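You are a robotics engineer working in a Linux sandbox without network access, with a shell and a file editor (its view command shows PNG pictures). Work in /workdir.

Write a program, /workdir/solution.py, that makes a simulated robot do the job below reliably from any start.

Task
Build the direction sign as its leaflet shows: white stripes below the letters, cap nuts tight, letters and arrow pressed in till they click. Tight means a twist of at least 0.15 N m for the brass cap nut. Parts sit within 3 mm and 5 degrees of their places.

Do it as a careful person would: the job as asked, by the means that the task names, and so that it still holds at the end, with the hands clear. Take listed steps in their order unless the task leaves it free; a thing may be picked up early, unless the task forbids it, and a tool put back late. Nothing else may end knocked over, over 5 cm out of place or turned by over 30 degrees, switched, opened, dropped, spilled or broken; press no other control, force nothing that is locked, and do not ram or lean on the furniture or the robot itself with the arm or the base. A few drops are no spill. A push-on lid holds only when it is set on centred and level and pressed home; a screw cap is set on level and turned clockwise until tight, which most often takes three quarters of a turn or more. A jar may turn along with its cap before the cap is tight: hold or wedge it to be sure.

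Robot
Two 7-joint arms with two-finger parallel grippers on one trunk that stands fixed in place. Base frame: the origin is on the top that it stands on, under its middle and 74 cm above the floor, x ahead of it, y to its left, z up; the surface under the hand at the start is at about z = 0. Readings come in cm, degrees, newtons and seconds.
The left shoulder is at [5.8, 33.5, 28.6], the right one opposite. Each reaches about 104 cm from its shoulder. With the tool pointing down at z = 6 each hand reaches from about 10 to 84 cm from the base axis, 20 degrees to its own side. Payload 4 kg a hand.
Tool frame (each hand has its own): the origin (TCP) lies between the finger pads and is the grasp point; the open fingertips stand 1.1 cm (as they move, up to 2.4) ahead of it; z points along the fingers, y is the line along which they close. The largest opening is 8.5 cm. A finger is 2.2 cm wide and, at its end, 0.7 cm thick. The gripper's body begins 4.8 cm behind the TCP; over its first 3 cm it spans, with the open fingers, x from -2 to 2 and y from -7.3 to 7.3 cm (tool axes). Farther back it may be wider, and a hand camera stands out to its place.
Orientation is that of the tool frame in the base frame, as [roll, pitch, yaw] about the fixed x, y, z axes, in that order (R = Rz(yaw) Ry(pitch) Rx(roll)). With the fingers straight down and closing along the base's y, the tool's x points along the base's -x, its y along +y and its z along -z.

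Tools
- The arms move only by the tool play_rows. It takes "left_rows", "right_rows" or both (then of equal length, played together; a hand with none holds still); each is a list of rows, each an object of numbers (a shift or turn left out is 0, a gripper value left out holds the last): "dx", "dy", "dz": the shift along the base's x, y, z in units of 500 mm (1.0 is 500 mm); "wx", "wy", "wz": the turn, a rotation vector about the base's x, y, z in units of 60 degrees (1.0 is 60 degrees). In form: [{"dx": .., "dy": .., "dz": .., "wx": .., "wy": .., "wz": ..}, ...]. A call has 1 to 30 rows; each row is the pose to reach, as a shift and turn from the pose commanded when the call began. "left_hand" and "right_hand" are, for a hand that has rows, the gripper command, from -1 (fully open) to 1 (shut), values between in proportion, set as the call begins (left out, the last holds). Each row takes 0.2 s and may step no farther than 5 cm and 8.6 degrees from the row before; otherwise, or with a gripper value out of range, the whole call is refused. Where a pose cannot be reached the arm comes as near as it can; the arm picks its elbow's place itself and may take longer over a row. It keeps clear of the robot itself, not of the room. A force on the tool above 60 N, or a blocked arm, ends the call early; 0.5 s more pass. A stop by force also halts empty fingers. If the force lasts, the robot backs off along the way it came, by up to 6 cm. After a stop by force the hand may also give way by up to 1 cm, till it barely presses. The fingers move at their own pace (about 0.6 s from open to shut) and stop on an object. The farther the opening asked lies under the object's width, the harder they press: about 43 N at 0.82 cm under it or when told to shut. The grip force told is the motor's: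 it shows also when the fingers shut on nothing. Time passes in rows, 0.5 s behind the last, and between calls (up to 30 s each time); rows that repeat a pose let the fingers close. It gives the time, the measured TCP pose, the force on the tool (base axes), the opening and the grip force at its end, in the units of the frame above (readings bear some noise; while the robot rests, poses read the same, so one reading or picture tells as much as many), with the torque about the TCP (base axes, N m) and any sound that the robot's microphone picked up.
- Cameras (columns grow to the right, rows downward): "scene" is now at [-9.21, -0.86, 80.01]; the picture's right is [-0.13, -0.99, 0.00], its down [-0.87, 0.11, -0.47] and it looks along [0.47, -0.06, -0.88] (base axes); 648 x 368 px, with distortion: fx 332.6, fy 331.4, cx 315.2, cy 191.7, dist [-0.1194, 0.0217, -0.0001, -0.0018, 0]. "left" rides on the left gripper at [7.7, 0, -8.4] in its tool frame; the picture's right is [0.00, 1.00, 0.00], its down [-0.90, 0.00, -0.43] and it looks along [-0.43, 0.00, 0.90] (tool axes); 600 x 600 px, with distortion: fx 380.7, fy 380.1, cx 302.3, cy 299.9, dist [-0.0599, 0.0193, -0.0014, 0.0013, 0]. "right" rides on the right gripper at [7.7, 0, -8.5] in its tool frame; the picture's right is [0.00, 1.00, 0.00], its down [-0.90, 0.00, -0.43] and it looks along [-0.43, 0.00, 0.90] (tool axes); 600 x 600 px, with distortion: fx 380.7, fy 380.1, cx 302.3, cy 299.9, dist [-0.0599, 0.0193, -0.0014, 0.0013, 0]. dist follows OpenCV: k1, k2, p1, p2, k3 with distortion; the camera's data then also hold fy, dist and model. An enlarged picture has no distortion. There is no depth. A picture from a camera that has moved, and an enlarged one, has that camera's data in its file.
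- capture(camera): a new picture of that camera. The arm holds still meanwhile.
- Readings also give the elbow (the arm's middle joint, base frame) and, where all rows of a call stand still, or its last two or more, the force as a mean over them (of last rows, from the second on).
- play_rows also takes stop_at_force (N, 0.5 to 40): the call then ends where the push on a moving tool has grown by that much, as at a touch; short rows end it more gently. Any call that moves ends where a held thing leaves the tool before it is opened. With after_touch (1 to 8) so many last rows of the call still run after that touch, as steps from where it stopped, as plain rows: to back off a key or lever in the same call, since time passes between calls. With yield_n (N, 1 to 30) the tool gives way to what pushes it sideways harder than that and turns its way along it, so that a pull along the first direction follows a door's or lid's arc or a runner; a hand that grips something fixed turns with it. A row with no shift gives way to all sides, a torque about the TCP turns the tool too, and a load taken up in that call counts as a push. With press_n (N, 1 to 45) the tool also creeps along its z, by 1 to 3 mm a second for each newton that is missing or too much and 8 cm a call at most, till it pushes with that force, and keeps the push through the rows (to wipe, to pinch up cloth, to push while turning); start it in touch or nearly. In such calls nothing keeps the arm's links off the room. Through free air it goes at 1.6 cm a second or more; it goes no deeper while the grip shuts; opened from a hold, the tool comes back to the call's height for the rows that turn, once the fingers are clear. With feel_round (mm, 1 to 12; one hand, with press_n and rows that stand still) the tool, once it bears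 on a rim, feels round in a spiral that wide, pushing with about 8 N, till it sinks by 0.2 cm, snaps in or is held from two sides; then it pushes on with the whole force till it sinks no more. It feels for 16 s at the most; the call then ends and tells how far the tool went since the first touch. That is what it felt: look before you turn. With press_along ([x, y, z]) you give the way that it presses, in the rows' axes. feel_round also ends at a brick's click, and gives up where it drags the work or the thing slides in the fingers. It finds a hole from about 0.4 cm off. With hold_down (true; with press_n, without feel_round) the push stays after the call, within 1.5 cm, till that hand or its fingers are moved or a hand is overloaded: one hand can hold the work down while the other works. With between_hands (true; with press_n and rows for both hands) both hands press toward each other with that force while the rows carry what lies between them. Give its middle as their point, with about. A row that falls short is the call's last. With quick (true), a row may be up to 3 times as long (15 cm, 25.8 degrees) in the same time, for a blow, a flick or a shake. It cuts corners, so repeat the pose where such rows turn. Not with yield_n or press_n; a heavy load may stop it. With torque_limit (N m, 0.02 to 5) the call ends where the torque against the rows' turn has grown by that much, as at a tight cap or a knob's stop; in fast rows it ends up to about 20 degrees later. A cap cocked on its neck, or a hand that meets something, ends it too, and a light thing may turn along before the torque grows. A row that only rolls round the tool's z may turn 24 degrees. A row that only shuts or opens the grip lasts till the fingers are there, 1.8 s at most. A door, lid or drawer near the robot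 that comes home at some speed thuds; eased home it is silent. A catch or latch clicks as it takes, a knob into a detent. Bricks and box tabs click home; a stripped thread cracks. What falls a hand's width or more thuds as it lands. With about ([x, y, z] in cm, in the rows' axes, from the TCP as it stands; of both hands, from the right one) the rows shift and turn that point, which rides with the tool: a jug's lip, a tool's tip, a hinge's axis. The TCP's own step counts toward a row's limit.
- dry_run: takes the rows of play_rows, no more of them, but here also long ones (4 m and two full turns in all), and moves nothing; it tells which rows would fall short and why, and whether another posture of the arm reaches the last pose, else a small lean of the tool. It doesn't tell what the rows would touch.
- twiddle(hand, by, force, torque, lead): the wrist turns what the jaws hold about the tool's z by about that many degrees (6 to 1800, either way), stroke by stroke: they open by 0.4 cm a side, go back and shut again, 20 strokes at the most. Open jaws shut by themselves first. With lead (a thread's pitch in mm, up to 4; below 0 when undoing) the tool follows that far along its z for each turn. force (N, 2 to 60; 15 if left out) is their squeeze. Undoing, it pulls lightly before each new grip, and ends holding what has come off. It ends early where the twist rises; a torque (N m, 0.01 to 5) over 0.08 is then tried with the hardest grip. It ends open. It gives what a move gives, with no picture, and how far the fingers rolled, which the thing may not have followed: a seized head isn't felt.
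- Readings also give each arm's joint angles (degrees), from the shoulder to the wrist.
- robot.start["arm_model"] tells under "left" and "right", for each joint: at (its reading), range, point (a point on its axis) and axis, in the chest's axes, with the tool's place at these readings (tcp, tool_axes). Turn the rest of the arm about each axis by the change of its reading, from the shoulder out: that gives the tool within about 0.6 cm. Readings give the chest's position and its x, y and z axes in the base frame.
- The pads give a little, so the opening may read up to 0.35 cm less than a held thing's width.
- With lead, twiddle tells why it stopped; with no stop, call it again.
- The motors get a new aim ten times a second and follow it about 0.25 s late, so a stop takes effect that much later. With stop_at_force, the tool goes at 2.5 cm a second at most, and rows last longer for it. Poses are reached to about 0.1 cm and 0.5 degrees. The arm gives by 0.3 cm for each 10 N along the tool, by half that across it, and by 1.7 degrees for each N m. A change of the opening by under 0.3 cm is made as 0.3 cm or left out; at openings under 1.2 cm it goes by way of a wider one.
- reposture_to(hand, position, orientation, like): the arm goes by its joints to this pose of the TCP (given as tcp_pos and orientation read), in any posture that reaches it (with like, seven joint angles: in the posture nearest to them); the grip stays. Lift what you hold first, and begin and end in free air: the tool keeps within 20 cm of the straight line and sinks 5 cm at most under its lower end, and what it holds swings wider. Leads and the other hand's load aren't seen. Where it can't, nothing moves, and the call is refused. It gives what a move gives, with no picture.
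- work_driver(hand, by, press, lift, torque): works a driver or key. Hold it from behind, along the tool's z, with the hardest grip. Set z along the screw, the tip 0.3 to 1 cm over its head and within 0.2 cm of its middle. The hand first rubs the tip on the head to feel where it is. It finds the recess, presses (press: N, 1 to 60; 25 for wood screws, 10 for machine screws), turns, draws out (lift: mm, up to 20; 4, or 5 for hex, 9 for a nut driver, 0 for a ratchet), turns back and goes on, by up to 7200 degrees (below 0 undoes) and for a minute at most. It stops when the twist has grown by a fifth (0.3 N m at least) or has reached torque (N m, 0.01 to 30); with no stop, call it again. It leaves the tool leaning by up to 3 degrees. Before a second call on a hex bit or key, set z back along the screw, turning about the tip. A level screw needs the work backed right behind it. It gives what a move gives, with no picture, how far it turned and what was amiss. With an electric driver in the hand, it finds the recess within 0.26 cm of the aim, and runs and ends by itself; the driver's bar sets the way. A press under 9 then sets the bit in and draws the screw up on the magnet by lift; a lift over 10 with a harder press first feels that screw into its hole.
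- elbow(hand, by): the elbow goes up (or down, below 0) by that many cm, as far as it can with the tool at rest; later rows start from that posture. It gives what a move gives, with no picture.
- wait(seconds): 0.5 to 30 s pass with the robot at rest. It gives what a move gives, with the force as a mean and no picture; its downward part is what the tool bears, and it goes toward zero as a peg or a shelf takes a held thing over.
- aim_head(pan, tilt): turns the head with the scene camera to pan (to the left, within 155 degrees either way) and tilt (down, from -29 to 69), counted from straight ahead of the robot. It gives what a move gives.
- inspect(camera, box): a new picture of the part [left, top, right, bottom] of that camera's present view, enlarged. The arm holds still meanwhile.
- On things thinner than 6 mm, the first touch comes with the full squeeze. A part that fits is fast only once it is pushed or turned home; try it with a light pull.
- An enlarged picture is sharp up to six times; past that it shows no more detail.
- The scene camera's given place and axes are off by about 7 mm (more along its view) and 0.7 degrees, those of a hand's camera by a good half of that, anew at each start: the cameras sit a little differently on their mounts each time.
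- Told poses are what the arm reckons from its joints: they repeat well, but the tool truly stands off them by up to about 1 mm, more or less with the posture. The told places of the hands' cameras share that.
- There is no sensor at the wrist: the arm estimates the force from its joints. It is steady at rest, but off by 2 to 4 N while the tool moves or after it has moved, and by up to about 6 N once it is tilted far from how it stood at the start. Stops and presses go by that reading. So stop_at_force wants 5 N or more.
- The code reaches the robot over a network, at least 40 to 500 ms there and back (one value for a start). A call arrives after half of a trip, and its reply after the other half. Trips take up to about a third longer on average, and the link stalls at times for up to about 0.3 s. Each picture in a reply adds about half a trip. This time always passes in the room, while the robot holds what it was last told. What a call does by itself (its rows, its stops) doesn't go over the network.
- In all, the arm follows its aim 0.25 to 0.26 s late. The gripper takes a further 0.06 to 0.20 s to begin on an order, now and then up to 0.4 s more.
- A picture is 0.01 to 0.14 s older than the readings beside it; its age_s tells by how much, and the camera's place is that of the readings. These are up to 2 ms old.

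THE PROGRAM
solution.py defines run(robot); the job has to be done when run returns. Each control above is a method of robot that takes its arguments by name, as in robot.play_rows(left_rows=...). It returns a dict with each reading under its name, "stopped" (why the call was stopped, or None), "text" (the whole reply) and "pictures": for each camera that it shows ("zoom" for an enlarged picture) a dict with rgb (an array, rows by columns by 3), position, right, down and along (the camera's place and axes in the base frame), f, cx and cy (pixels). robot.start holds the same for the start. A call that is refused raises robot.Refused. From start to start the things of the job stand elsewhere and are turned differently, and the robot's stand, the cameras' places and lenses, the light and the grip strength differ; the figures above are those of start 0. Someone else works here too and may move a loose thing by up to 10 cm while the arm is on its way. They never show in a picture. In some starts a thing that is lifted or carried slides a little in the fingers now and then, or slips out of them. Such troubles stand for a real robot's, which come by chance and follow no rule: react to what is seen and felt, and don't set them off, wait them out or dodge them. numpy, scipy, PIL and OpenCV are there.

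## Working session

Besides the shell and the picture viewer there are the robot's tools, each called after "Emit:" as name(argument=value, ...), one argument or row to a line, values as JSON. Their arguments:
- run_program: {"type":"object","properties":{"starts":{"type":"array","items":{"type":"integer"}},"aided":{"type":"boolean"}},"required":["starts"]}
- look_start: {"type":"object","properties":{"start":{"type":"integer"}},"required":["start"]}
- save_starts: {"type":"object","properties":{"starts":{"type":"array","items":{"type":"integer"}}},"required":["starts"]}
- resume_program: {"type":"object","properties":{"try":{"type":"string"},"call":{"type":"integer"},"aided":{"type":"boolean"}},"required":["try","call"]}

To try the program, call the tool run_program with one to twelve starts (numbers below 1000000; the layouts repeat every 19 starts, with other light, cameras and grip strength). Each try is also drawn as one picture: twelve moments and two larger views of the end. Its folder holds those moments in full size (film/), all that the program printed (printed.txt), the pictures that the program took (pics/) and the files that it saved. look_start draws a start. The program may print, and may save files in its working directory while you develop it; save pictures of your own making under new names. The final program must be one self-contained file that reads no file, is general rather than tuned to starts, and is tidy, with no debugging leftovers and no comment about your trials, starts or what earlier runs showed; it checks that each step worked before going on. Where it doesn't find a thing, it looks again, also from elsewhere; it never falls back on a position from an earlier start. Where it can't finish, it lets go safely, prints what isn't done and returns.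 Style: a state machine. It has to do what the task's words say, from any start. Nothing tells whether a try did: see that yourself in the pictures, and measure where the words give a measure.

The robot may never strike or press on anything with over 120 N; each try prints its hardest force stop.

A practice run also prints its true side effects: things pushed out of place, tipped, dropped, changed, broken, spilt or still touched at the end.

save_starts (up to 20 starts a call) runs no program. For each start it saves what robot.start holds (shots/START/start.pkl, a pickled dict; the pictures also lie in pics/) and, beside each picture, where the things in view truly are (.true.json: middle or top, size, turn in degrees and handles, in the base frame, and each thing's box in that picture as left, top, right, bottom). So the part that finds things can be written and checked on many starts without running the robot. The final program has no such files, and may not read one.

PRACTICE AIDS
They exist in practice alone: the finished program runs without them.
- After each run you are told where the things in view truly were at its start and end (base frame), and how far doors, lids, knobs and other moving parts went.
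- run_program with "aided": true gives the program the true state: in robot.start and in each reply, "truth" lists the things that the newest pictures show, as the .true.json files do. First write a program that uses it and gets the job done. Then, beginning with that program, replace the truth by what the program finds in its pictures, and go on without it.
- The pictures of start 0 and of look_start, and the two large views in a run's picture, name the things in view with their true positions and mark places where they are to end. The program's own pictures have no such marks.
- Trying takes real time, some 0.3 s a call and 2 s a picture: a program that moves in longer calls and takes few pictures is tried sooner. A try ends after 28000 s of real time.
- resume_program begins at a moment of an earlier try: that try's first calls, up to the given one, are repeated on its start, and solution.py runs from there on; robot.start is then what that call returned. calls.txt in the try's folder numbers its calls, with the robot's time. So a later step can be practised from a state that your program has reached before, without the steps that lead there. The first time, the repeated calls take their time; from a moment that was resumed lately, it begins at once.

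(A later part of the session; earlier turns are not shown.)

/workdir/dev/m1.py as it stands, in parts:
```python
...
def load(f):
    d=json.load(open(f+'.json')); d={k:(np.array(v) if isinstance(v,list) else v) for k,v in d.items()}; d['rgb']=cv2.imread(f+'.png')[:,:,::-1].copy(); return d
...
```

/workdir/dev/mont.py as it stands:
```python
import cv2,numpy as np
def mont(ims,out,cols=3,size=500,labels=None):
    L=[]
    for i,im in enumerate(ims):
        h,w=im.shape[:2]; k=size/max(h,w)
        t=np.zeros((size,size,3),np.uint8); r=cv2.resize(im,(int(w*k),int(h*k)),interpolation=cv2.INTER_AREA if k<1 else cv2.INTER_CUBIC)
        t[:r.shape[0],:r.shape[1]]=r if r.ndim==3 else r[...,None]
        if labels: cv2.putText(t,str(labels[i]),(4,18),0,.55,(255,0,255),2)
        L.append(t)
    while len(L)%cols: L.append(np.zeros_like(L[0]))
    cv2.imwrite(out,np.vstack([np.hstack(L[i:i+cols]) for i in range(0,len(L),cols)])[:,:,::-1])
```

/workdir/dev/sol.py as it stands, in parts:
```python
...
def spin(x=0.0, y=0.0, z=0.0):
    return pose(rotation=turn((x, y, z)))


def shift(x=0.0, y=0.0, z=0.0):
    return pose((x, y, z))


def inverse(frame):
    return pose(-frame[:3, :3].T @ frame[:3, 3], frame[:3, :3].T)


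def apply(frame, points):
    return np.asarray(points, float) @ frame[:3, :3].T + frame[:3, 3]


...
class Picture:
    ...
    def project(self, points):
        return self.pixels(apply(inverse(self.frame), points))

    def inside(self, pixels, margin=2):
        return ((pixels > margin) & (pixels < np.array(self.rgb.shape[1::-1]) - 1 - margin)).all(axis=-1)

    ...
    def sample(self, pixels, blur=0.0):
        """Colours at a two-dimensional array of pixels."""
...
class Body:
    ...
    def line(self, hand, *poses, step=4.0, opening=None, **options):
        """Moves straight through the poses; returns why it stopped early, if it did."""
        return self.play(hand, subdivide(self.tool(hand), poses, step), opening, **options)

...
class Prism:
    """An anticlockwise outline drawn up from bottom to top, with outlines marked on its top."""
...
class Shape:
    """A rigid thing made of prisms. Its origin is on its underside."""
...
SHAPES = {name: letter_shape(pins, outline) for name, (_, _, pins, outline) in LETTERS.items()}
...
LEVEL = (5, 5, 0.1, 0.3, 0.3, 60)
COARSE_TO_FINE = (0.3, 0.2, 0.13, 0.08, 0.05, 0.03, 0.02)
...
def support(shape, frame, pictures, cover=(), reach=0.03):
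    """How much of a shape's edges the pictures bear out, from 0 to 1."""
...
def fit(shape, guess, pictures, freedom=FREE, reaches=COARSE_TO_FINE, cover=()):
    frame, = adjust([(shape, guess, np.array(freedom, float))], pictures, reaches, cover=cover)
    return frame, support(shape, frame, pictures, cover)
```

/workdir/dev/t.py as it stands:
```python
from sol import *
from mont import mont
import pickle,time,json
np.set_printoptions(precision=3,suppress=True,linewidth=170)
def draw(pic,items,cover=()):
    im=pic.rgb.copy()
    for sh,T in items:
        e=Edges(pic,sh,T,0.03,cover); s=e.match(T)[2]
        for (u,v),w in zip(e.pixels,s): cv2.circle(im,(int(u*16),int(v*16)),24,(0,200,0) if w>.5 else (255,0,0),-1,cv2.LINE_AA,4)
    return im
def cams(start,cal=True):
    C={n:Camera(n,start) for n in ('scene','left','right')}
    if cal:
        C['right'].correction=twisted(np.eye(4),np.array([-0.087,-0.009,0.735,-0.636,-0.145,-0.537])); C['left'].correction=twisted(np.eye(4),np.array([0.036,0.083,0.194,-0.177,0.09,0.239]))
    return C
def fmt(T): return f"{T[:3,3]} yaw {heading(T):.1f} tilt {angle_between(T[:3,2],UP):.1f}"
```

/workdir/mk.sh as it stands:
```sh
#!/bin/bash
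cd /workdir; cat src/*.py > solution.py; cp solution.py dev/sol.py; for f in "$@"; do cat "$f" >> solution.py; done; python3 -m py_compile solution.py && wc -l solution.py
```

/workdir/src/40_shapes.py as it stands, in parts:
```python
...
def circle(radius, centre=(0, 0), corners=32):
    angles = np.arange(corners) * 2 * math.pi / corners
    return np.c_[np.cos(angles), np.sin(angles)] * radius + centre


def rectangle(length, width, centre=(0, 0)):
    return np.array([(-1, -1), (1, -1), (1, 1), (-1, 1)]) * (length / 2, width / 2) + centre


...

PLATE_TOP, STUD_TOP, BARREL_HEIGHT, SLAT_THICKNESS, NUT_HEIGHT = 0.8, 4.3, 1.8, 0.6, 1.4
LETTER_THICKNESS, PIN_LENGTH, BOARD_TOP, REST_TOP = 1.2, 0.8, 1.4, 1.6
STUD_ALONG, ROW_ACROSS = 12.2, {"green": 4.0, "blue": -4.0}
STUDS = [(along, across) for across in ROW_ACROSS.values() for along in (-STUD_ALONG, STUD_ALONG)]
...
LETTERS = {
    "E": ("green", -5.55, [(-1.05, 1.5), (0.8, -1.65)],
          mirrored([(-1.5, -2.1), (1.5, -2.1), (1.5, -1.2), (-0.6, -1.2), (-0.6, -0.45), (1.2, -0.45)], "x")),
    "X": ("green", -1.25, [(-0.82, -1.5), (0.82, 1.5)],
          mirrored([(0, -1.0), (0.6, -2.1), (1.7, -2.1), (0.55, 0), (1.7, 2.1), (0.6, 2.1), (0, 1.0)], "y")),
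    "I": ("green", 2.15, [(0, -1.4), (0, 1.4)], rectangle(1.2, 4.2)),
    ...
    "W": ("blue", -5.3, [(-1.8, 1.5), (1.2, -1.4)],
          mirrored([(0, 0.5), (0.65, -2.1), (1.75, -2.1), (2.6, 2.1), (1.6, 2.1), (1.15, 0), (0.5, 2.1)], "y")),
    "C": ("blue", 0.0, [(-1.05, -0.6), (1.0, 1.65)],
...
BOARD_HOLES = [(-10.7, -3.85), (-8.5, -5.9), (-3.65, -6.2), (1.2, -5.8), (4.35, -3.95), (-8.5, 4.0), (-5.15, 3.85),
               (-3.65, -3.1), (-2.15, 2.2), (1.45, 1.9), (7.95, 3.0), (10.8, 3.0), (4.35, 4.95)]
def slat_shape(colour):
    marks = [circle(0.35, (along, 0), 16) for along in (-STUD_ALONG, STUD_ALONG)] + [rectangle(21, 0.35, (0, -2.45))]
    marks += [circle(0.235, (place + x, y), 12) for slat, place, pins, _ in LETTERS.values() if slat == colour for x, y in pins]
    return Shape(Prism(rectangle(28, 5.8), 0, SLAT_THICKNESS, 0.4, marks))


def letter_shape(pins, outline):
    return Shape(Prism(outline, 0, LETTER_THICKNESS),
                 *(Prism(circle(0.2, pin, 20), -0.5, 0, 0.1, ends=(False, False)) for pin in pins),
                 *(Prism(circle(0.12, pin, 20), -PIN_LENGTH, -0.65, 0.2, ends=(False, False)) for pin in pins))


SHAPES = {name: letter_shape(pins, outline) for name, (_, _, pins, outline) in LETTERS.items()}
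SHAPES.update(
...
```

View /workdir/start0/pics/000_scene.png

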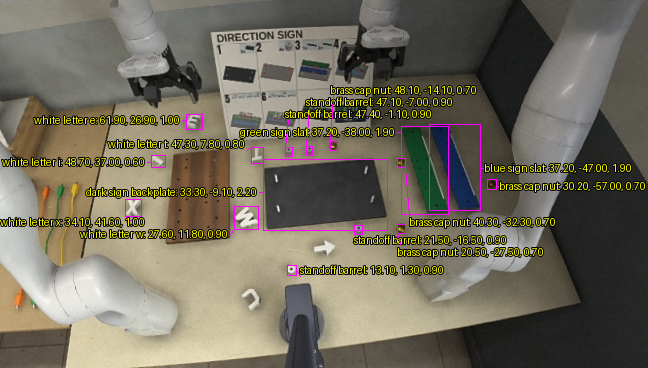

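```bash
cd /workdir/dev; python3 t1.py; python3 -c "
import pickle
S=pickle.load(open('../runs/005_start0/S.pkl','rb'))
for k,v in S.items():
    try: print(k, v['rgb'].shape, [round(x,1) for x in v['position']], round(v['f']))
    except Exception as e: print(k,type(v))
"; ls ../runs; cat ../shots/0/pics/*scene.true.json | head -c 3500
```

```text
E [61.995 26.937  0.768] yaw -113.4 tilt 0.4 0.96 0.12 -0.044
X [34.168 41.605  0.785] yaw -93.1 tilt 0.8 0.91 0.08 -0.034
I [48.672 37.211  0.574] yaw 151.0 tilt 89.4 0.97 0.07 -0.031
T [47.435  7.736  0.601] yaw 86.2 tilt 17.7 0.97 0.08 -0.071
W [27.721 11.874  0.656] yaw -150.2 tilt 12.1 0.78 0.09 -0.126
nut [ 40.224 -32.1    -0.101] yaw -22.7 tilt 6.9 0.84 0.05 -0.232
barrel [47.121 -6.858 -0.046] yaw 6.2 tilt 2.8 0.62 0.06 -0.09
green [ 37.134 -37.988   1.816] yaw -0.0 tilt 1.7 0.7 0.18
plate [33.23  -9.064  0.161] yaw -90.5 tilt 0.7 0.56 0.27
green0 (600, 600, 3) [np.float64(25.9), np.float64(-37.9), np.float64(21.1)] 1119
green1 (600, 600, 3) [np.float64(33.6), np.float64(-37.9), np.float64(21.2)] 1124
green2 (600, 600, 3) [np.float64(41.0), np.float64(-37.9), np.float64(21.3)] 1130
green3 (600, 600, 3) [np.float64(48.4), np.float64(-38.0), np.float64(21.1)] 1124
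blue0 (600, 600, 3) [np.float64(25.9), np.float64(-46.9), np.float64(21.1)] 1118
blue1 (600, 600, 3) [np.float64(33.5), np.float64(-46.9), np.float64(21.2)] 1124
blue2 (600, 600, 3) [np.float64(40.9), np.float64(-46.9), np.float64(21.1)] 1119
blue3 (600, 600, 3) [np.float64(48.5), np.float64(-47.0), np.float64(21.2)] 1124
slats (600, 600, 3) [np.float64(37.1), np.float64(-42.4), np.float64(40.2)] 691
slats_side (600, 600, 3) [np.float64(37.1), np.float64(-17.9), np.float64(18.2)] 542
nut_side (600, 600, 3) [np.float64(40.3), np.float64(-14.1), np.float64(9.1)] 2381
nut_top (600, 600, 3) [np.float64(40.2), np.float64(-32.2), np.float64(19.7)] 2261
plate (600, 600, 3) [np.float64(33.3), np.float64(-8.9), np.float64(40.8)] 648
studa0 (600, 600, 3) [np.float64(24.6), np.float64(2.8), np.float64(19.9)] 2173
studb0 (600, 600, 3) [np.float64(31.0), np.float64(-8.0), np.float64(20.0)] 2173
studa1 (600, 600, 3) [np.float64(16.6), np.float64(2.9), np.float64(20.0)] 2180
studb1 (600, 600, 3) [np.float64(22.9), np.float64(-8.0), np.float64(20.0)] 2194
studa2 (600, 600, 3) [np.float64(17.3), np.float64(-18.5), np.float64(20.2)] 2142
studb2 (600, 600, 3) [np.float64(17.4), np.float64(-18.9), np.float64(20.3)] 2140
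studa3 (600, 600, 3) [np.float64(24.6), np.float64(-21.0), np.float64(20.0)] 2173
studb3 (600, 600, 3) [np.float64(31.0), np.float64(-31.9), np.float64(20.0)] 2173
barrel_side (600, 600, 3) [np.float64(30.6), np.float64(-6.9), np.float64(12.3)] 2381
barrel_top (600, 600, 3) [np.float64(47.1), np.float64(-7.0), np.float64(19.9)] 2261
arrow_top (600, 600, 3) [np.float64(22.6), np.float64(-6.9), np.float64(22.8)] 1302
e_top (600, 600, 3) [np.float64(56.9), np.float64(27.9), np.float64(21.6)] 1814
e_side (600, 600, 3) [np.float64(44.6), np.float64(26.9), np.float64(11.0)] 1698
x_top (600, 600, 3) [np.float64(34.2), np.float64(41.7), np.float64(20.0)] 1611
x_side (600, 600, 3) [np.float64(24.0), np.float64(41.5), np.float64(16.2)] 1550
i_top (600, 600, 3) [np.float64(48.9), np.float64(37.1), np.float64(19.6)] 1615
i_side (600, 600, 3) [np.float64(34.2), np.float64(37.1), np.float64(13.0)] 1627
t_top (600, 600, 3) [np.float64(47.4), np.float64(7.8), np.float64(19.8)] 1612
t_side (600, 600, 3) [np.float64(30.0), np.float64(7.8), np.float64(10.8)] 1702
w_top (600, 600, 3) [np.float64(27.7), np.float64(11.8), np.float64(19.8)] 1604
w_side (600, 600, 3) [np.float64(17.7), np.float64(11.9), np.float64(18.3)] 1697
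board (600, 600, 3) [np.float64(37.1), np.float64(22.0), np.float64(38.9)] 690
002_start1
003_start0
004_start0
005_start0
006_start0
007_start0
008_start0
008_start11
008_start15
008_start4
{"time_s": 0.0, "things": [{"name": "dark sign backplate", "centre": [33.3, -9.1, 2.2], "size": [31.0, 18.0, 4.3], "yaw": -91.0, "tilt": 0, "foot_top_z": [0.0, 4.3], "box": [263, 159, 387, 230]}, {"name": "green sign slat", "centre": [37.2, -38.0, 1.9], "size": [28.0, 5.8, 0.6], "yaw": 0.0, "tilt": 0, "foot_top_z": [1.6, 2.2], "box": [401, 126, 448, 214]}, {"name": "blue sign slat", "centre": [37.2, -47.0, 1.9], "size": [28.0, 5.8, 0.6], "yaw": 0.0, "tilt": 0, "foot_top_z": [1.6, 2.2], "box": [429, 124, 480, 210]}, {"name": "standoff barrel", "centre": [21.5, -16.5, 0.9], "size": [1.9, 1.8, 1.8], "yaw": -173.0, "tilt": 0, "foot_top_z": [0.0, 1.8], "box": [354, 225, 362, 234]}, {"name": "standoff barrel", "centre": [13.1, 1.3, 0.9], "size": [1.9, 1.8, 1.8], "yaw": -54.0, "tilt": 0, "foot_top_z": [0.0, 1.8], "box": [287, 265, 296, 275]}, {"name": "standoff barrel", "centre": [47.4, -1.1, 0.9], "size": [1.9, 1.8, 1.8], "yaw": 20.0, "tilt": 0, "foot_top_z": [0.0, 1.8], "box": [285, 147, 292, 156]}, {"name": "standoff barrel", "centre": [47.1, -7.0, 0.9], "size": [1.9, 1.8, 1.8], "yaw": 109.0, "tilt": 0, "foot_top_z": [0.0, 1.8], "box": [306, 146, 312, 155]}, {"name": "brass cap nut", "centre": [48.1, -14.1, 0.7], "size": [2.2, 2.2, 1.4], "yaw": -158.0, "tilt": 0, "foot_top_z": [0.0, 1.4], "box": [330, 141, 337, 150]}, {"name": "brass cap nut", "centre": [40.3, -32.3, 0.7], "size": [2.2, 2.2, 1.4], "yaw": 98.0, "tilt": 0, "foot_top_z": [0.0, 1.4], "box": [397, 158, 405, 167]}, {"name": "brass cap nut", "centre": [30.2, -57.0, 0.7], "size": [2.2, 2.2, 1.4], "yaw": -40.0, "tilt": 0, "foot_top_z":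 [0.0, 1.4], "box": [487, 179, 496, 189]}, {"name": "brass cap nut", "centre": [20.5, -27.5, 0.7], "size": [2.2, 2.2, 1.4], "yaw": -156.0, "tilt": 0, "foot_top_z": [0.0, 1.4], "box": [397, 224, 405, 233]}, {"name": "white letter e", "centre": [61.9, 26.9, 1.0], "size": [3.0, 4.2, 2.0], "yaw": -113.0, "tilt": 0, "foot_top_z": [0.0, 2.0], "box": [186, 114, 202, 129]}, {"name": "white letter x", "centre": [34.1, 41.6, 1.0], "size": [3.4, 4.2, 2.0], "yaw": -93.0, "tilt": 0, "foot_top_z": [0.0, 2.0], "box": [125, 199, 141, 216]}, {"name": "white letter i", "centre": [48.7, 37.0, 0.6], "size": [1.2, 4.2, 2.0], "yaw": 139.0, "tilt": 90, "foot_top_z": [0.0, 1.2], "box": [151, 155, 165, 167]}, {"name": "white letter t", "centre": [47.3, 7.8, 0.8], "size": [3.2, 4.2, 2.0], "yaw": 86.0, "tilt": 18, "foot_top_z": [-0.8, 2.5], "box": [251, 147, 263, 163]}, {"name": "white letter w", "centre": [27.6, 11.8, 0.9], "size": [5.2, 4.2, 2.0], "yaw": -150.0, "tilt": 13, "foot_top_z": [-0.8, 2.7], "box": [234, 206, 258, 229]}]}
```

```bash
cd /workdir/dev; cat >> t.py <<'EOF'
def rect(pic,T,x0,x1,y0,y1,scale=120,grid=0.5,z=0,outl=()):
    "picture resampled on plane z of frame T; x right, y up"
    xs=np.arange(x0,x1,1/scale); ys=np.arange(y1,y0,-1/scale)
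    P=np.stack([*np.meshgrid(xs,ys),np.full((len(ys),len(xs)),z)],-1)
    im=pic.sample(pic.project(apply(T,P))).clip(0,255).astype(np.uint8).copy()
    ov=im.copy()
    for g in np.arange(math.ceil(x0/grid)*grid,x1,grid):
        u=int(round((g-x0)*scale)); cv2.line(ov,(u,0),(u,len(ys)),(255,0,255) if abs(g-round(g))<1e-6 else (0,200,255),1)
        if abs(g-round(g))<1e-6: cv2.putText(im,f"{g:g}",(u+2,12),0,.45,(255,0,0),1);cv2.putText(ov,f"{g:g}",(u+2,12),0,.45,(255,0,0),1)
    for g in np.arange(math.ceil(y0/grid)*grid,y1,grid):
        v=int(round((y1-g)*scale)); cv2.line(ov,(0,v),(len(xs),v),(255,0,255) if abs(g-round(g))<1e-6 else (0,200,255),1)
        if abs(g-round(g))<1e-6: cv2.putText(im,f"{g:g}",(2,v-2),0,.45,(255,0,0),1);cv2.putText(ov,f"{g:g}",(2,v-2),0,.45,(255,0,0),1)
    im=cv2.addWeighted(im,.7,ov,.3,0)
    for o in outl:
        cv2.polylines(im,[np.round(np.c_[(o[:,0]-x0)*scale,(y1-o[:,1])*scale]*16).astype(np.int32)],True,(255,0,0),1,cv2.LINE_AA,4)
    return im
def save(im,out='../view/a.png'): cv2.imwrite(out,im[:,:,::-1])
EOF
cat > t2.py <<'EOF'
from t import *
st=pickle.load(open('../shots/0/start.pkl','rb')); C=cams(st)
S=pickle.load(open('../runs/005_start0/S.pkl','rb'))
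P=[Picture(C['left'],S[k]) for k in ['w_top','w_side']]
T,s=fit(SHAPES['W'],shift(27.6,11.8,.7)@spin(z=-150)@spin(-9,9),P)
a=rect(P[0],T,-3,3,-2.6,2.6,z=1.2,outl=[SHAPES['W'].outline])
P=[Picture(C['right'],S['arrow_top'])]
best=max((fit(SHAPES['arrow'],shift(x,y,.8)@spin(z=w),P,LEVEL) for w in range(-120,-60,10) for x in (18,19,17) for y in (-7,-6)),key=lambda r:r[1]); print(fmt(best[0]),best[1])
b=rect(P[0],best[0],-3,3,-2.6,2.6,z=1.2,outl=[SHAPES['arrow'].outline])
save(np.hstack([a,b]))
EOF
python3 t2.py
```

```text
[17.321 -7.247  0.64 ] yaw -86.7 tilt 0.1 0.9739840960098884
```

View /workdir/view/a.png

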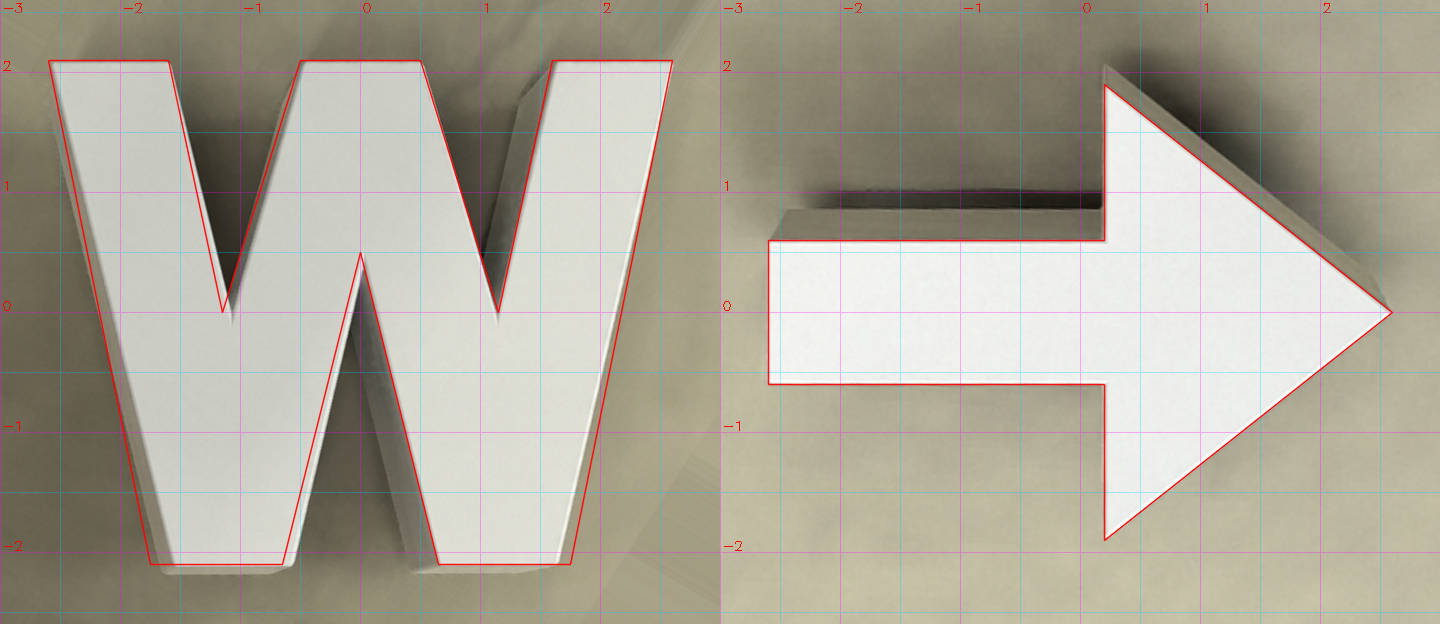

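```bash
cd /workdir; sed -i 's/mirrored(\[(0, 0.5), (0.65, -2.1), (1.75, -2.1), (2.6, 2.1), (1.6, 2.1), (1.15, 0), (0.5, 2.1)\], "y")/mirrored([(0, 0.4), (0.6, -2.1), (1.6, -2.1), (2.6, 2.1), (1.6, 2.1), (1.1, -0.1), (0.5, 2.1)], "y")/' src/40_shapes.py; ./mk.sh; cd dev; cat > t2.py <<'EOF'
from t import *
st=pickle.load(open('../shots/0/start.pkl','rb')); C=cams(st)
S=pickle.load(open('../runs/005_start0/S.pkl','rb'))
P=[Picture(C['left'],S[k]) for k in ['w_top','w_side']]
T,s=fit(SHAPES['W'],shift(27.6,11.8,.7)@spin(z=-150)@spin(-9,9),P); print(fmt(T),s,apply(T,SHAPES['W'].corners)[:,2].min())
rows=[]
for n,y in (('green',-38),('blue',-47)):
    P=[Picture(C['right'],S[n+str(k)]) for k in range(4)]
    T,s=fit(SHAPES[n],shift(37.2,y,1.6),P,(1,1,.001,.01,.01,5)); print(fmt(T),s)
    ims=[]
    for p,x in zip(P,(-11.2,-3.7,3.7,11.2)):
        marks=[SHAPES[n].outline]+[circle(0.35, (a, 0), 16) for a in (-STUD_ALONG, STUD_ALONG)] + [rectangle(21, 0.35, (0, -2.45))]+[circle(0.235, (place + x, y), 12) for slat, place, pins, _ in LETTERS.values() if slat == n for x, y in pins]
        ims.append(rect(p,T,x-3.75,x+3.75,-3.6,3.6,scale=62,z=.6,outl=marks,grid=1)[:440,:460])
    rows.append(np.hstack(ims))
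save(np.vstack(rows))
EOF
python3 t2.py
```

```text
866 solution.py
[27.7   11.876  0.711] yaw -150.2 tilt 13.1 0.9697715488661571 -0.05757539521196531
[ 37.165 -37.968   1.6  ] yaw -0.2 tilt 0.0 0.5850173743318261
[ 37.16  -46.977   1.6  ] yaw -0.3 tilt 0.0 0.5499365814419334
```

View /workdir/view/a.png

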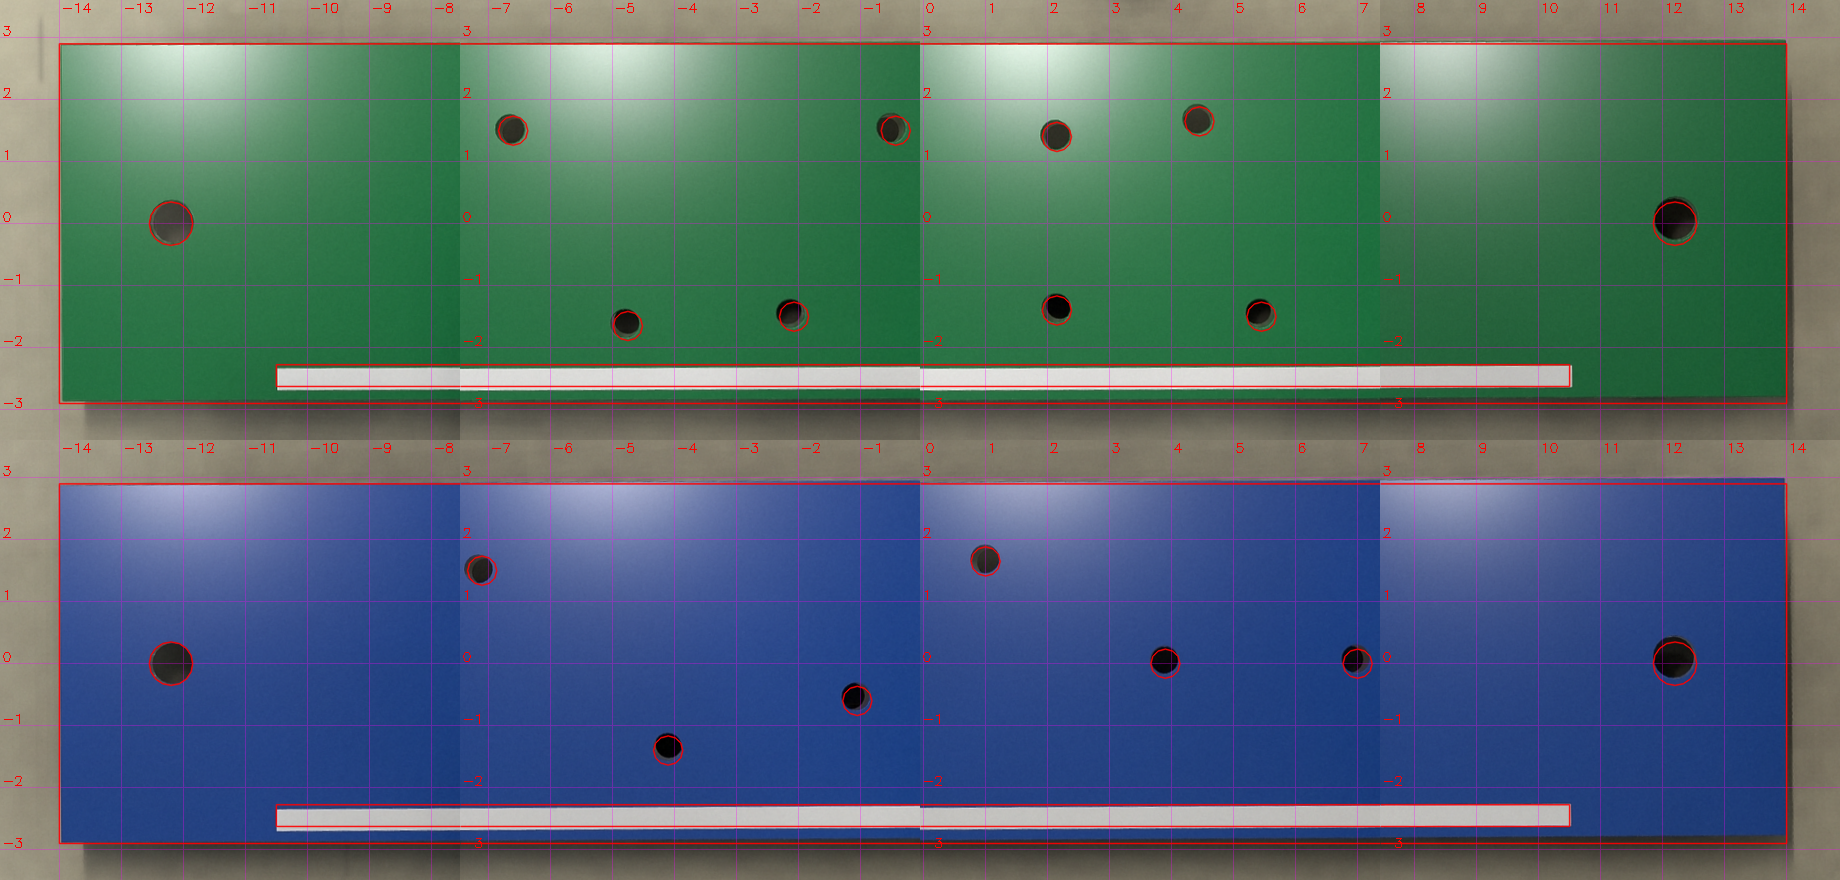

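```bash
cd /workdir; sed -i 's/rectangle(21, 0.35, (0, -2.45))/rectangle(21, 0.35, (0, -2.5))/' src/40_shapes.py; ./mk.sh; cd dev; cat > t2.py <<'EOF'
from t import *
st=pickle.load(open('../shots/0/start.pkl','rb')); C=cams(st)
S=pickle.load(open('../runs/005_start0/S.pkl','rb'))
from scipy.optimize import least_squares
def circ(p,T,c,r,z):
    "edge points radially; returns centre and radius in T"
    an=np.radians(np.arange(0,360,6)); d=np.c_[np.cos(an),np.sin(an)]; rr=np.linspace(r-.12,r+.12,49)
    P=c+d[:,None]*rr[:,None]; P=np.concatenate([P,np.full((*P.shape[:2],1),z)],-1)
    col=p.sample(p.project(apply(T,P)),1.0); g=np.linalg.norm(np.gradient(col,axis=1),axis=2)
    k=g.argmax(1); q=c+d*rr[k][:,None]
    f=least_squares(lambda v:np.linalg.norm(q-v[:2],axis=1)-v[2],[*c,r],loss='cauchy',f_scale=.01); return f.x
for n,y in (('green',-38),('blue',-47)):
    P=[Picture(C['right'],S[n+str(k)]) for k in range(4)]
    for fr in ((1,1,1,5,5,5),(1,1,.001,.01,.01,5),):
        T,s=fit(SHAPES[n],shift(37.2,y,1.6),P,fr); print(fmt(T),s)
    H=[('stud',(a,0),.35,0) for a in (-12.2,12.2)]+[(k,(place+x,y),.235,place) for k,(slat,place,pins,_) in LETTERS.items() if slat==n for x,y in pins]
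    for k,c,r,pl in H:
        p=P[int(np.argmin(abs(np.array([-11.2,-3.7,3.7,11.2])-c[0])))]
        v=circ(p,T,np.array(c,float),r,.6); print(k,np.round(c,2),v,(v[:2]-c).round(3))
ims=[S[k]['rgb'] for k in ('slats_side','nut_side','nut_top','barrel_side','barrel_top','studa0')]
mont(ims,'../view/a.png',3,560)
EOF
python3 t2.py
```

```text
866 solution.py
[ 37.151 -37.962   1.686] yaw -0.1 tilt 3.0 0.7911507866350814
[ 37.154 -37.949   1.6  ] yaw -0.1 tilt 0.0 0.761844562372842
stud [-12.2   0. ] [-12.181   0.033   0.356] [0.019 0.033]
stud [12.2  0. ] [12.203  0.037  0.329] [0.003 0.037]
E [-6.6  1.5] [-6.639  1.518  0.238] [-0.039  0.018]
E [-4.75 -1.65] [-4.76  -1.585  0.2  ] [-0.01   0.065]
X [-2.07 -1.5 ] [-2.122 -1.462  0.224] [-0.052  0.038]
X [-0.43  1.5 ] [-0.493  1.536  0.234] [-0.063  0.036]
I [ 2.15 -1.4 ] [ 2.186 -1.356  0.196] [0.036 0.044]
I [2.15 1.4 ] [2.138 1.41  0.241] [-0.012  0.01 ]
T [4.45 1.65] [4.426 1.668 0.237] [-0.024  0.018]
T [ 5.45 -1.5 ] [ 5.405 -1.446  0.2  ] [-0.045  0.054]
[ 37.151 -46.948   1.616] yaw -0.1 tilt 0.8 0.7769500996027296
[ 37.155 -46.945   1.6  ] yaw -0.1 tilt 0.0 0.7729647513286798
stud [-12.2   0. ] [-12.17    0.016   0.326] [0.03  0.016]
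stud [12.2  0. ] [12.181  0.028  0.328] [-0.019  0.028]
W [-7.1  1.5] [-7.151  1.521  0.227] [-0.051  0.021]
W [-4.1 -1.4] [-4.093 -1.337  0.202] [0.007 0.063]
C [-1.05 -0.6 ] [-1.112 -0.553  0.193] [-0.062  0.047]
C [1.   1.65] [1.    1.654 0.229] [0.    0.004]
arrow [3.9 0. ] [3.891 0.014 0.217] [-0.009  0.014]
arrow [7. 0.] [6.975 0.021 0.222] [-0.025  0.021]
```

View /workdir/view/a.png

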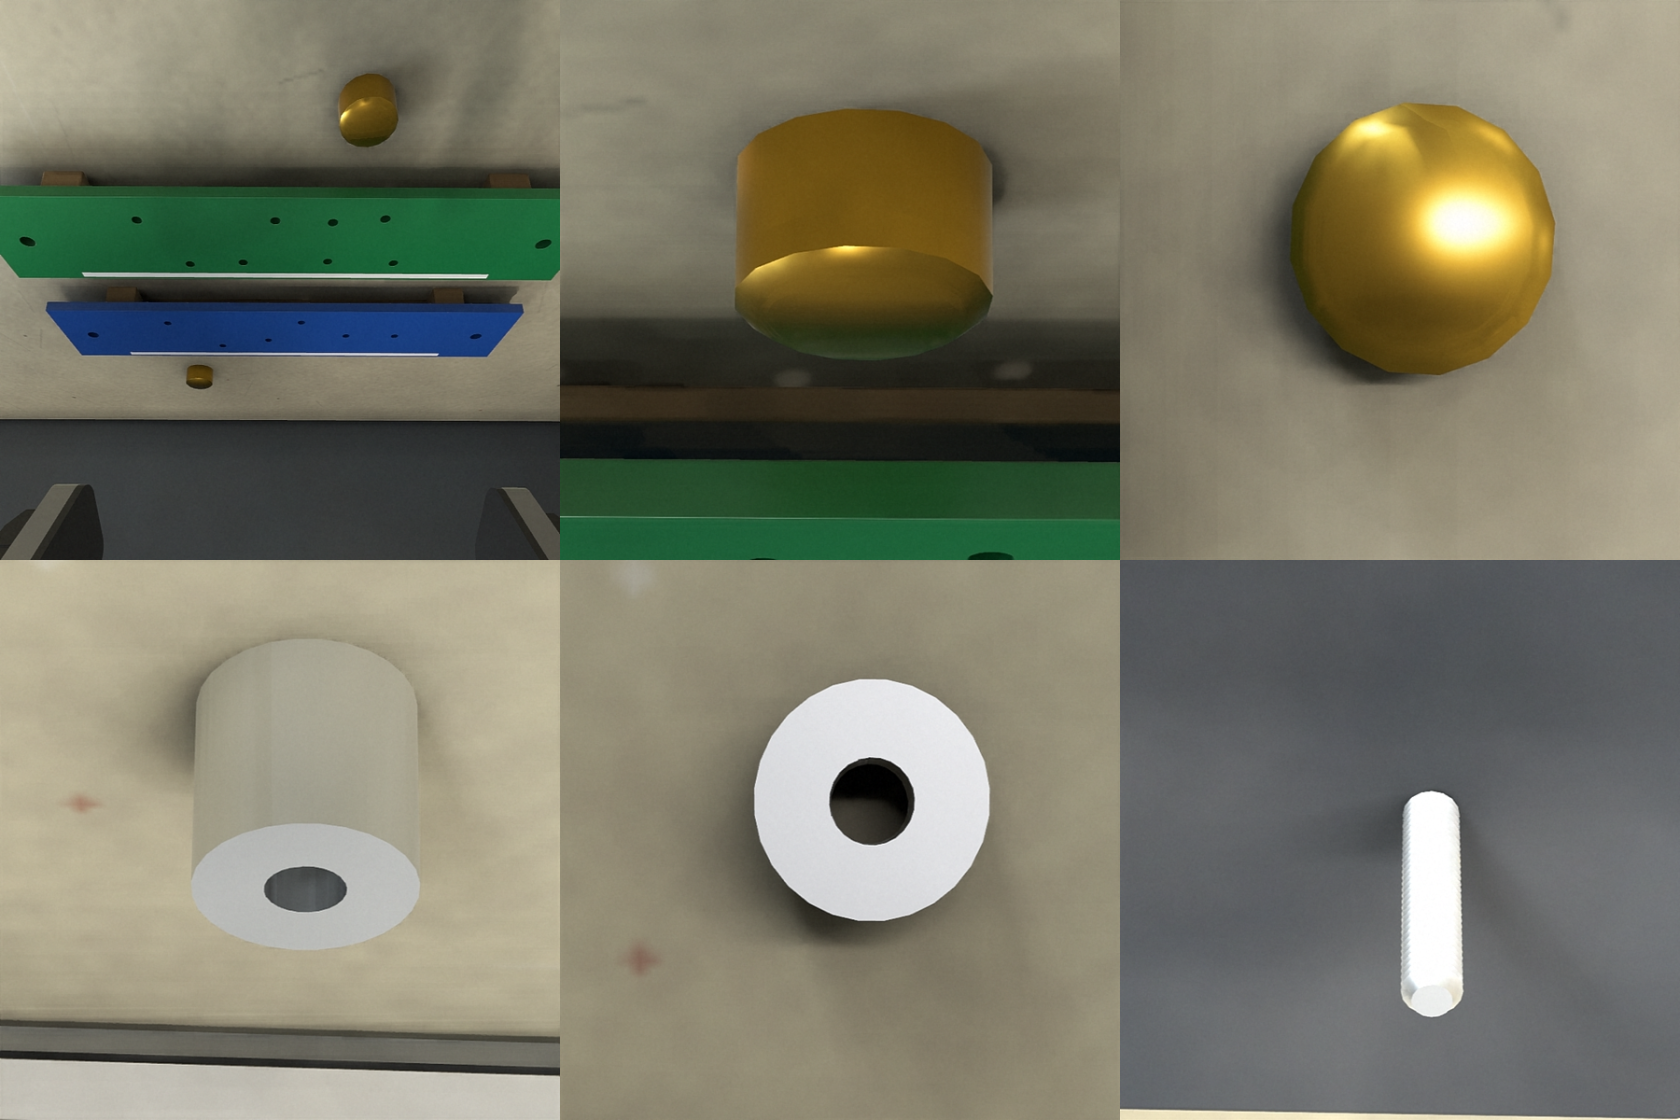

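```bash
cd /workdir/dev; cat > t2.py <<'EOF'
from t import *
st=pickle.load(open('../shots/0/start.pkl','rb')); C=cams(st)
S=pickle.load(open('../runs/005_start0/S.pkl','rb'))
UPR=(5,5,5,.01,.01,.01)
P=[Picture(C['right'],S[k]) for k in ['nut_top','nut_side']]
R=[]
for r in (1.06,1.08,1.1,1.12):
  for h in (1.1,1.15,1.2,1.25,1.3):
    sh=Shape(Prism(circle(r,corners=40),0,h)); T,s=fit(sh,shift(40.3,-32.3,0),P,UPR); R.append((support(sh,T,P,reach=.012),r,h,T[:3,3]))
for r in sorted(R,key=lambda r:-r[0])[:4]: print('nut',r)
P=[Picture(C['right'],S[k]) for k in ['barrel_top','barrel_side']]
R=[]
for r in (.9,.92,.93,.94,.95):
  for h in (1.8,):
   for hr in (.32,.33,.34,.35):
    sh=Shape(Prism(circle(r,corners=40),0,h,marks=[circle(hr,corners=20)])); T,s=fit(sh,shift(47.1,-7,0),P,UPR); R.append((support(sh,T,P,reach=.012),r,hr,T[:3,3]))
for r in sorted(R,key=lambda r:-r[0])[:4]: print('barrel',r)
pl=shift(33.3,-9.1)@spin(z=-91)
tops=[]
for k in (0,1,3):
  P=[Picture(C['right'],S[n+str(k)]) for n in ['studa','studb']]
  # locate
  best=None
  for sx in (-12.2,12.2):
    for sy in (-4,4):
      g=pl@shift(sx,sy)
      if not P[0].inside(P[0].project(g[None,:3,3]+[0,0,3])).all(): continue
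      for r in (.28,.29,.3):
       for b in (.6,.7,.8,1.0):
        sh=Shape(Prism(circle(r,corners=20),b,4.2,.05),Prism(circle(.18,corners=20),4.25,4.3,.05,ends=(False,True)))
        T,s=fit(sh,g,P,UPR,reaches=(.5,.4)+COARSE_TO_FINE); s=support(sh,T,P,reach=.012)
        if best is None or s>best[0]: best=(s,r,b,T[:3,3],apply(inverse(pl),T[:3,3]),sh,T)
  print(k,best[:5]); tops+= [draw(p,[best[5:]]) for p in P]
p=Picture(C['right'],S['plate'])
for top in (.5,.6,.7,.8,1.):
    sh=Shape(Prism(rectangle(31,18),0,top,.3)); T,s=fit(sh,pl,[p],(5,5,.001,.01,.01,10)); print(top,fmt(T),s)
mont(tops+[draw(p,[(SHAPES['plate'],T)])],'../view/a.png',4,450)
EOF
python3 t2.py
```

```text
nut (0.741520511772455, 1.08, 1.2, array([ 40.222, -32.257,  -0.035]))
nut (0.6652313654778899, 1.08, 1.25, array([ 40.225, -32.258,  -0.069]))
nut (0.6618324544651875, 1.08, 1.1, array([ 40.225, -32.258,   0.063]))
nut (0.6487768199291417, 1.08, 1.3, array([ 40.226, -32.257,  -0.117]))
barrel (0.6610537713694215, 0.95, 0.34, array([47.04 , -6.919, -0.035]))
barrel (0.6532246854030688, 0.95, 0.33, array([47.041, -6.919, -0.036]))
barrel (0.6497045475682628, 0.95, 0.35, array([47.039, -6.919, -0.034]))
barrel (0.6478280952842501, 0.95, 0.32, array([47.044, -6.92 , -0.037]))
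0 (0.7143907220341529, 0.3, 1.0, array([37.849,  3.058, -0.06 ]), array([-12.236,   4.336,  -0.06 ]))
1 (0.7325670683014083, 0.3, 1.0, array([28.844,  3.145, -0.04 ]), array([-12.166,  -4.669,  -0.04 ]))
3 (0.7136538875108269, 0.3, 1.0, array([ 37.591, -21.321,   0.011]), array([12.144,  4.503,  0.011]))
0.5 [33.209 -8.983  0.   ] yaw -90.7 tilt 0.0 0.6291009617642951
0.6 [33.176 -9.021  0.   ] yaw -90.5 tilt 0.0 0.7674865529922842
0.7 [33.184 -9.072  0.   ] yaw -90.5 tilt 0.0 0.7427952695932832
0.8 [33.214 -9.104  0.   ] yaw -90.4 tilt 0.0 0.7946885446460444
1.0 [33.257 -9.034 -0.   ] yaw -90.5 tilt 0.0 0.9640392673800385
```

View /workdir/view/a.png

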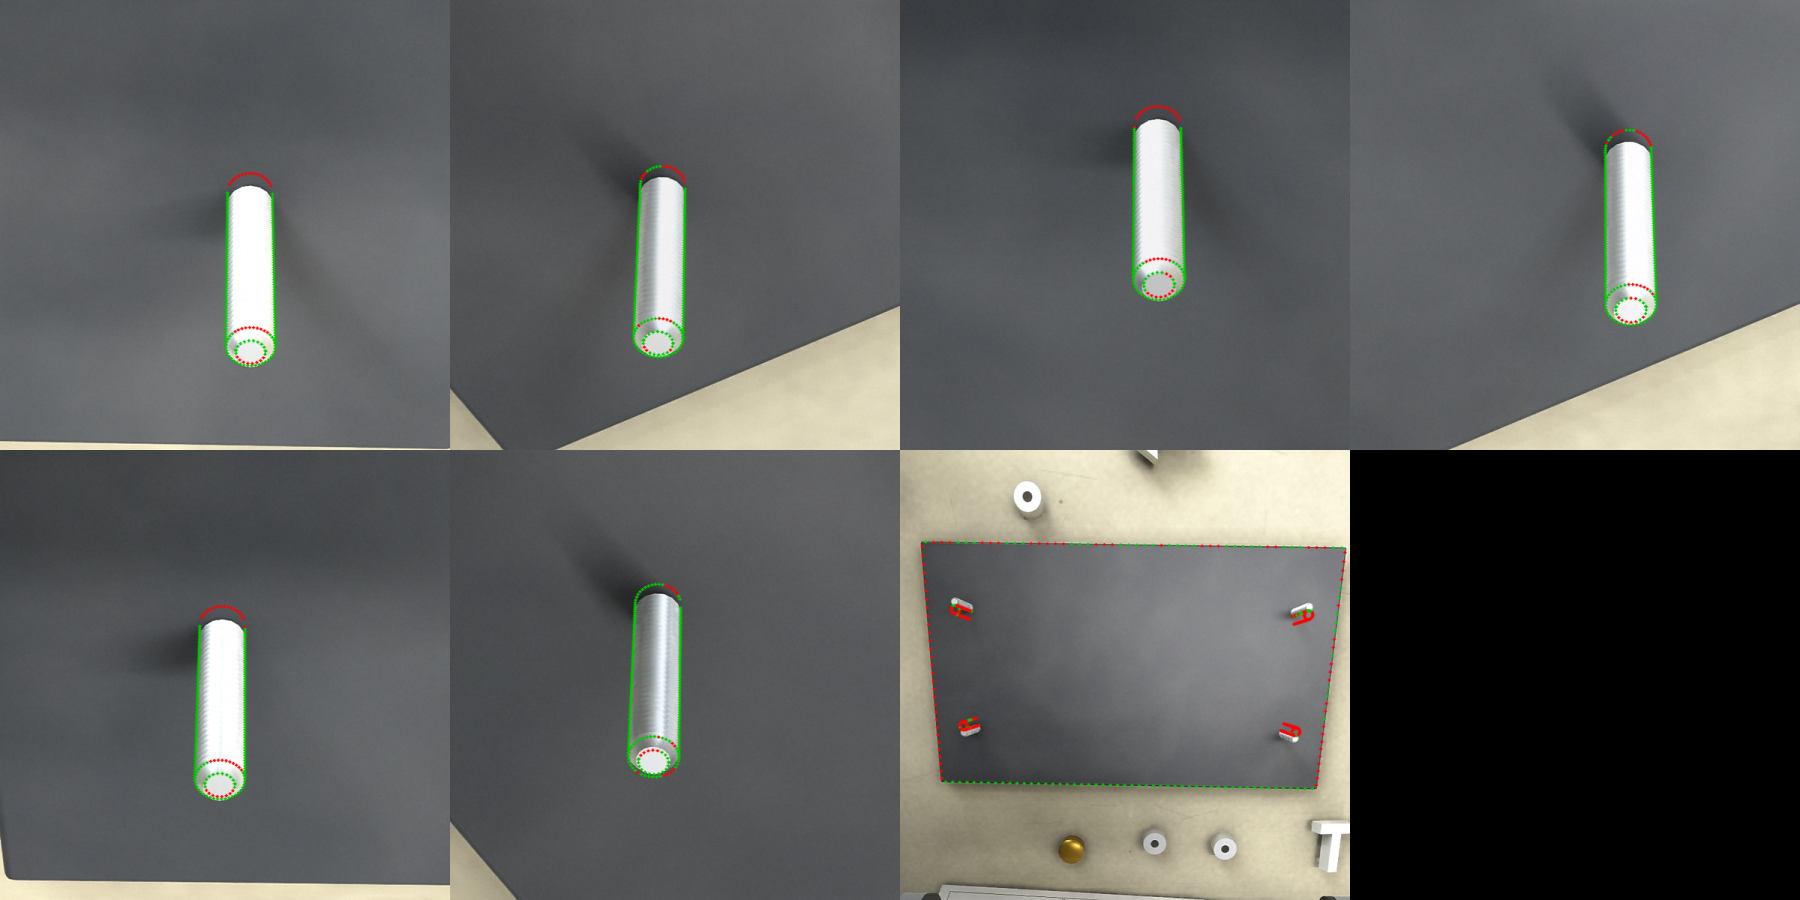

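```bash
cd /workdir; python3 - <<'EOF'
import re
s=open('src/40_shapes.py').read()
s=s.replace("= 0.8, 4.3, 1.8, 0.6, 1.4","= 1.2, 4.3, 1.8, 0.6, 1.4").replace('{"green": 4.0, "blue": -4.0}','{"green": 4.5, "blue": -4.5}')
s=s[:s.index("SHAPES = {name")]+'''def stud_prisms(centre):
    return (Prism(circle(0.3, centre, 20), PLATE_TOP, STUD_TOP - 0.12, 0.1),
            Prism(circle(0.19, centre, 12), STUD_TOP - 0.05, STUD_TOP, ends=(False, True)))


SHAPES = {name: letter_shape(pins, outline) for name, (_, _, pins, outline) in LETTERS.items()}
SHAPES.update(
    green=slat_shape("green"), blue=slat_shape("blue"),
    barrel=Shape(Prism(circle(0.94), 0, BARREL_HEIGHT, marks=[circle(0.34, corners=20)])),
    nut=Shape(Prism(circle(1.085, corners=40), 0, 1.17)),
    stud=Shape(*stud_prisms((0, 0))),
    board=Shape(Prism(rectangle(28, 16), 0, BOARD_TOP, 0.6, [circle(0.34, hole, 12) for hole in BOARD_HOLES])),
    plate=Shape(Prism(rectangle(31, 18), 0, PLATE_TOP, 0.6), *(prism for stud in STUDS for prism in stud_prisms(stud))))
'''
open('src/40_shapes.py','w').write(s)
EOF
./mk.sh; cd dev; cat > t2.py <<'EOF'
from t import *
st=pickle.load(open('../shots/0/start.pkl','rb')); C=cams(st)
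S=pickle.load(open('../runs/005_start0/S.pkl','rb'))
pl=shift(33.3,-9.1)@spin(z=-90.6)
P=[Picture(C['right'],S[k]) for k in ['plate','studa0','studb0','studa1','studb1','studa3','studb3']]
T,s=fit(SHAPES['plate'],pl,P); print(fmt(T),s)
ims=[draw(p,[(SHAPES['plate'],T)]) for p in P[:3]]
for k,(a,b) in enumerate([(-12.2,4.5),(-12.2,-4.5),(12.2,4.5)]):
    U,s=fit(SHAPES['stud'],T@shift(a,b),P[1+2*k:3+2*k],(5,5,5,.01,.01,.01)); print((inverse(T)@U)[:3,3],s)
p=Picture(C['left'],S['board'])
B,s=fit(SHAPES['board'],shift(37.2,25),[p],LEVEL); print(fmt(B),s)
r=rect(p,B,-15,15,-9,9,scale=45,grid=1,z=1.4,outl=[circle(.34,h,12) for h in BOARD_HOLES]+[rectangle(28,16)])
mont(ims,'../view/b.png',3,450); b=cv2.imread('../view/b.png')[:,:,::-1]
save(np.vstack([b,r[:,:1350]]))
EOF
python3 t2.py
```

```text
870 solution.py
[33.258 -9.072 -0.14 ] yaw -90.5 tilt 0.4 0.7782284818239733
[-12.181   4.5     0.034] 0.9120003881914163
[-12.191  -4.504   0.107] 0.9239174463541333
[12.199  4.456  0.182] 0.9200061556937237
[37.186 25.012 -0.002] yaw -0.1 tilt 0.1 0.41315774917461706
```

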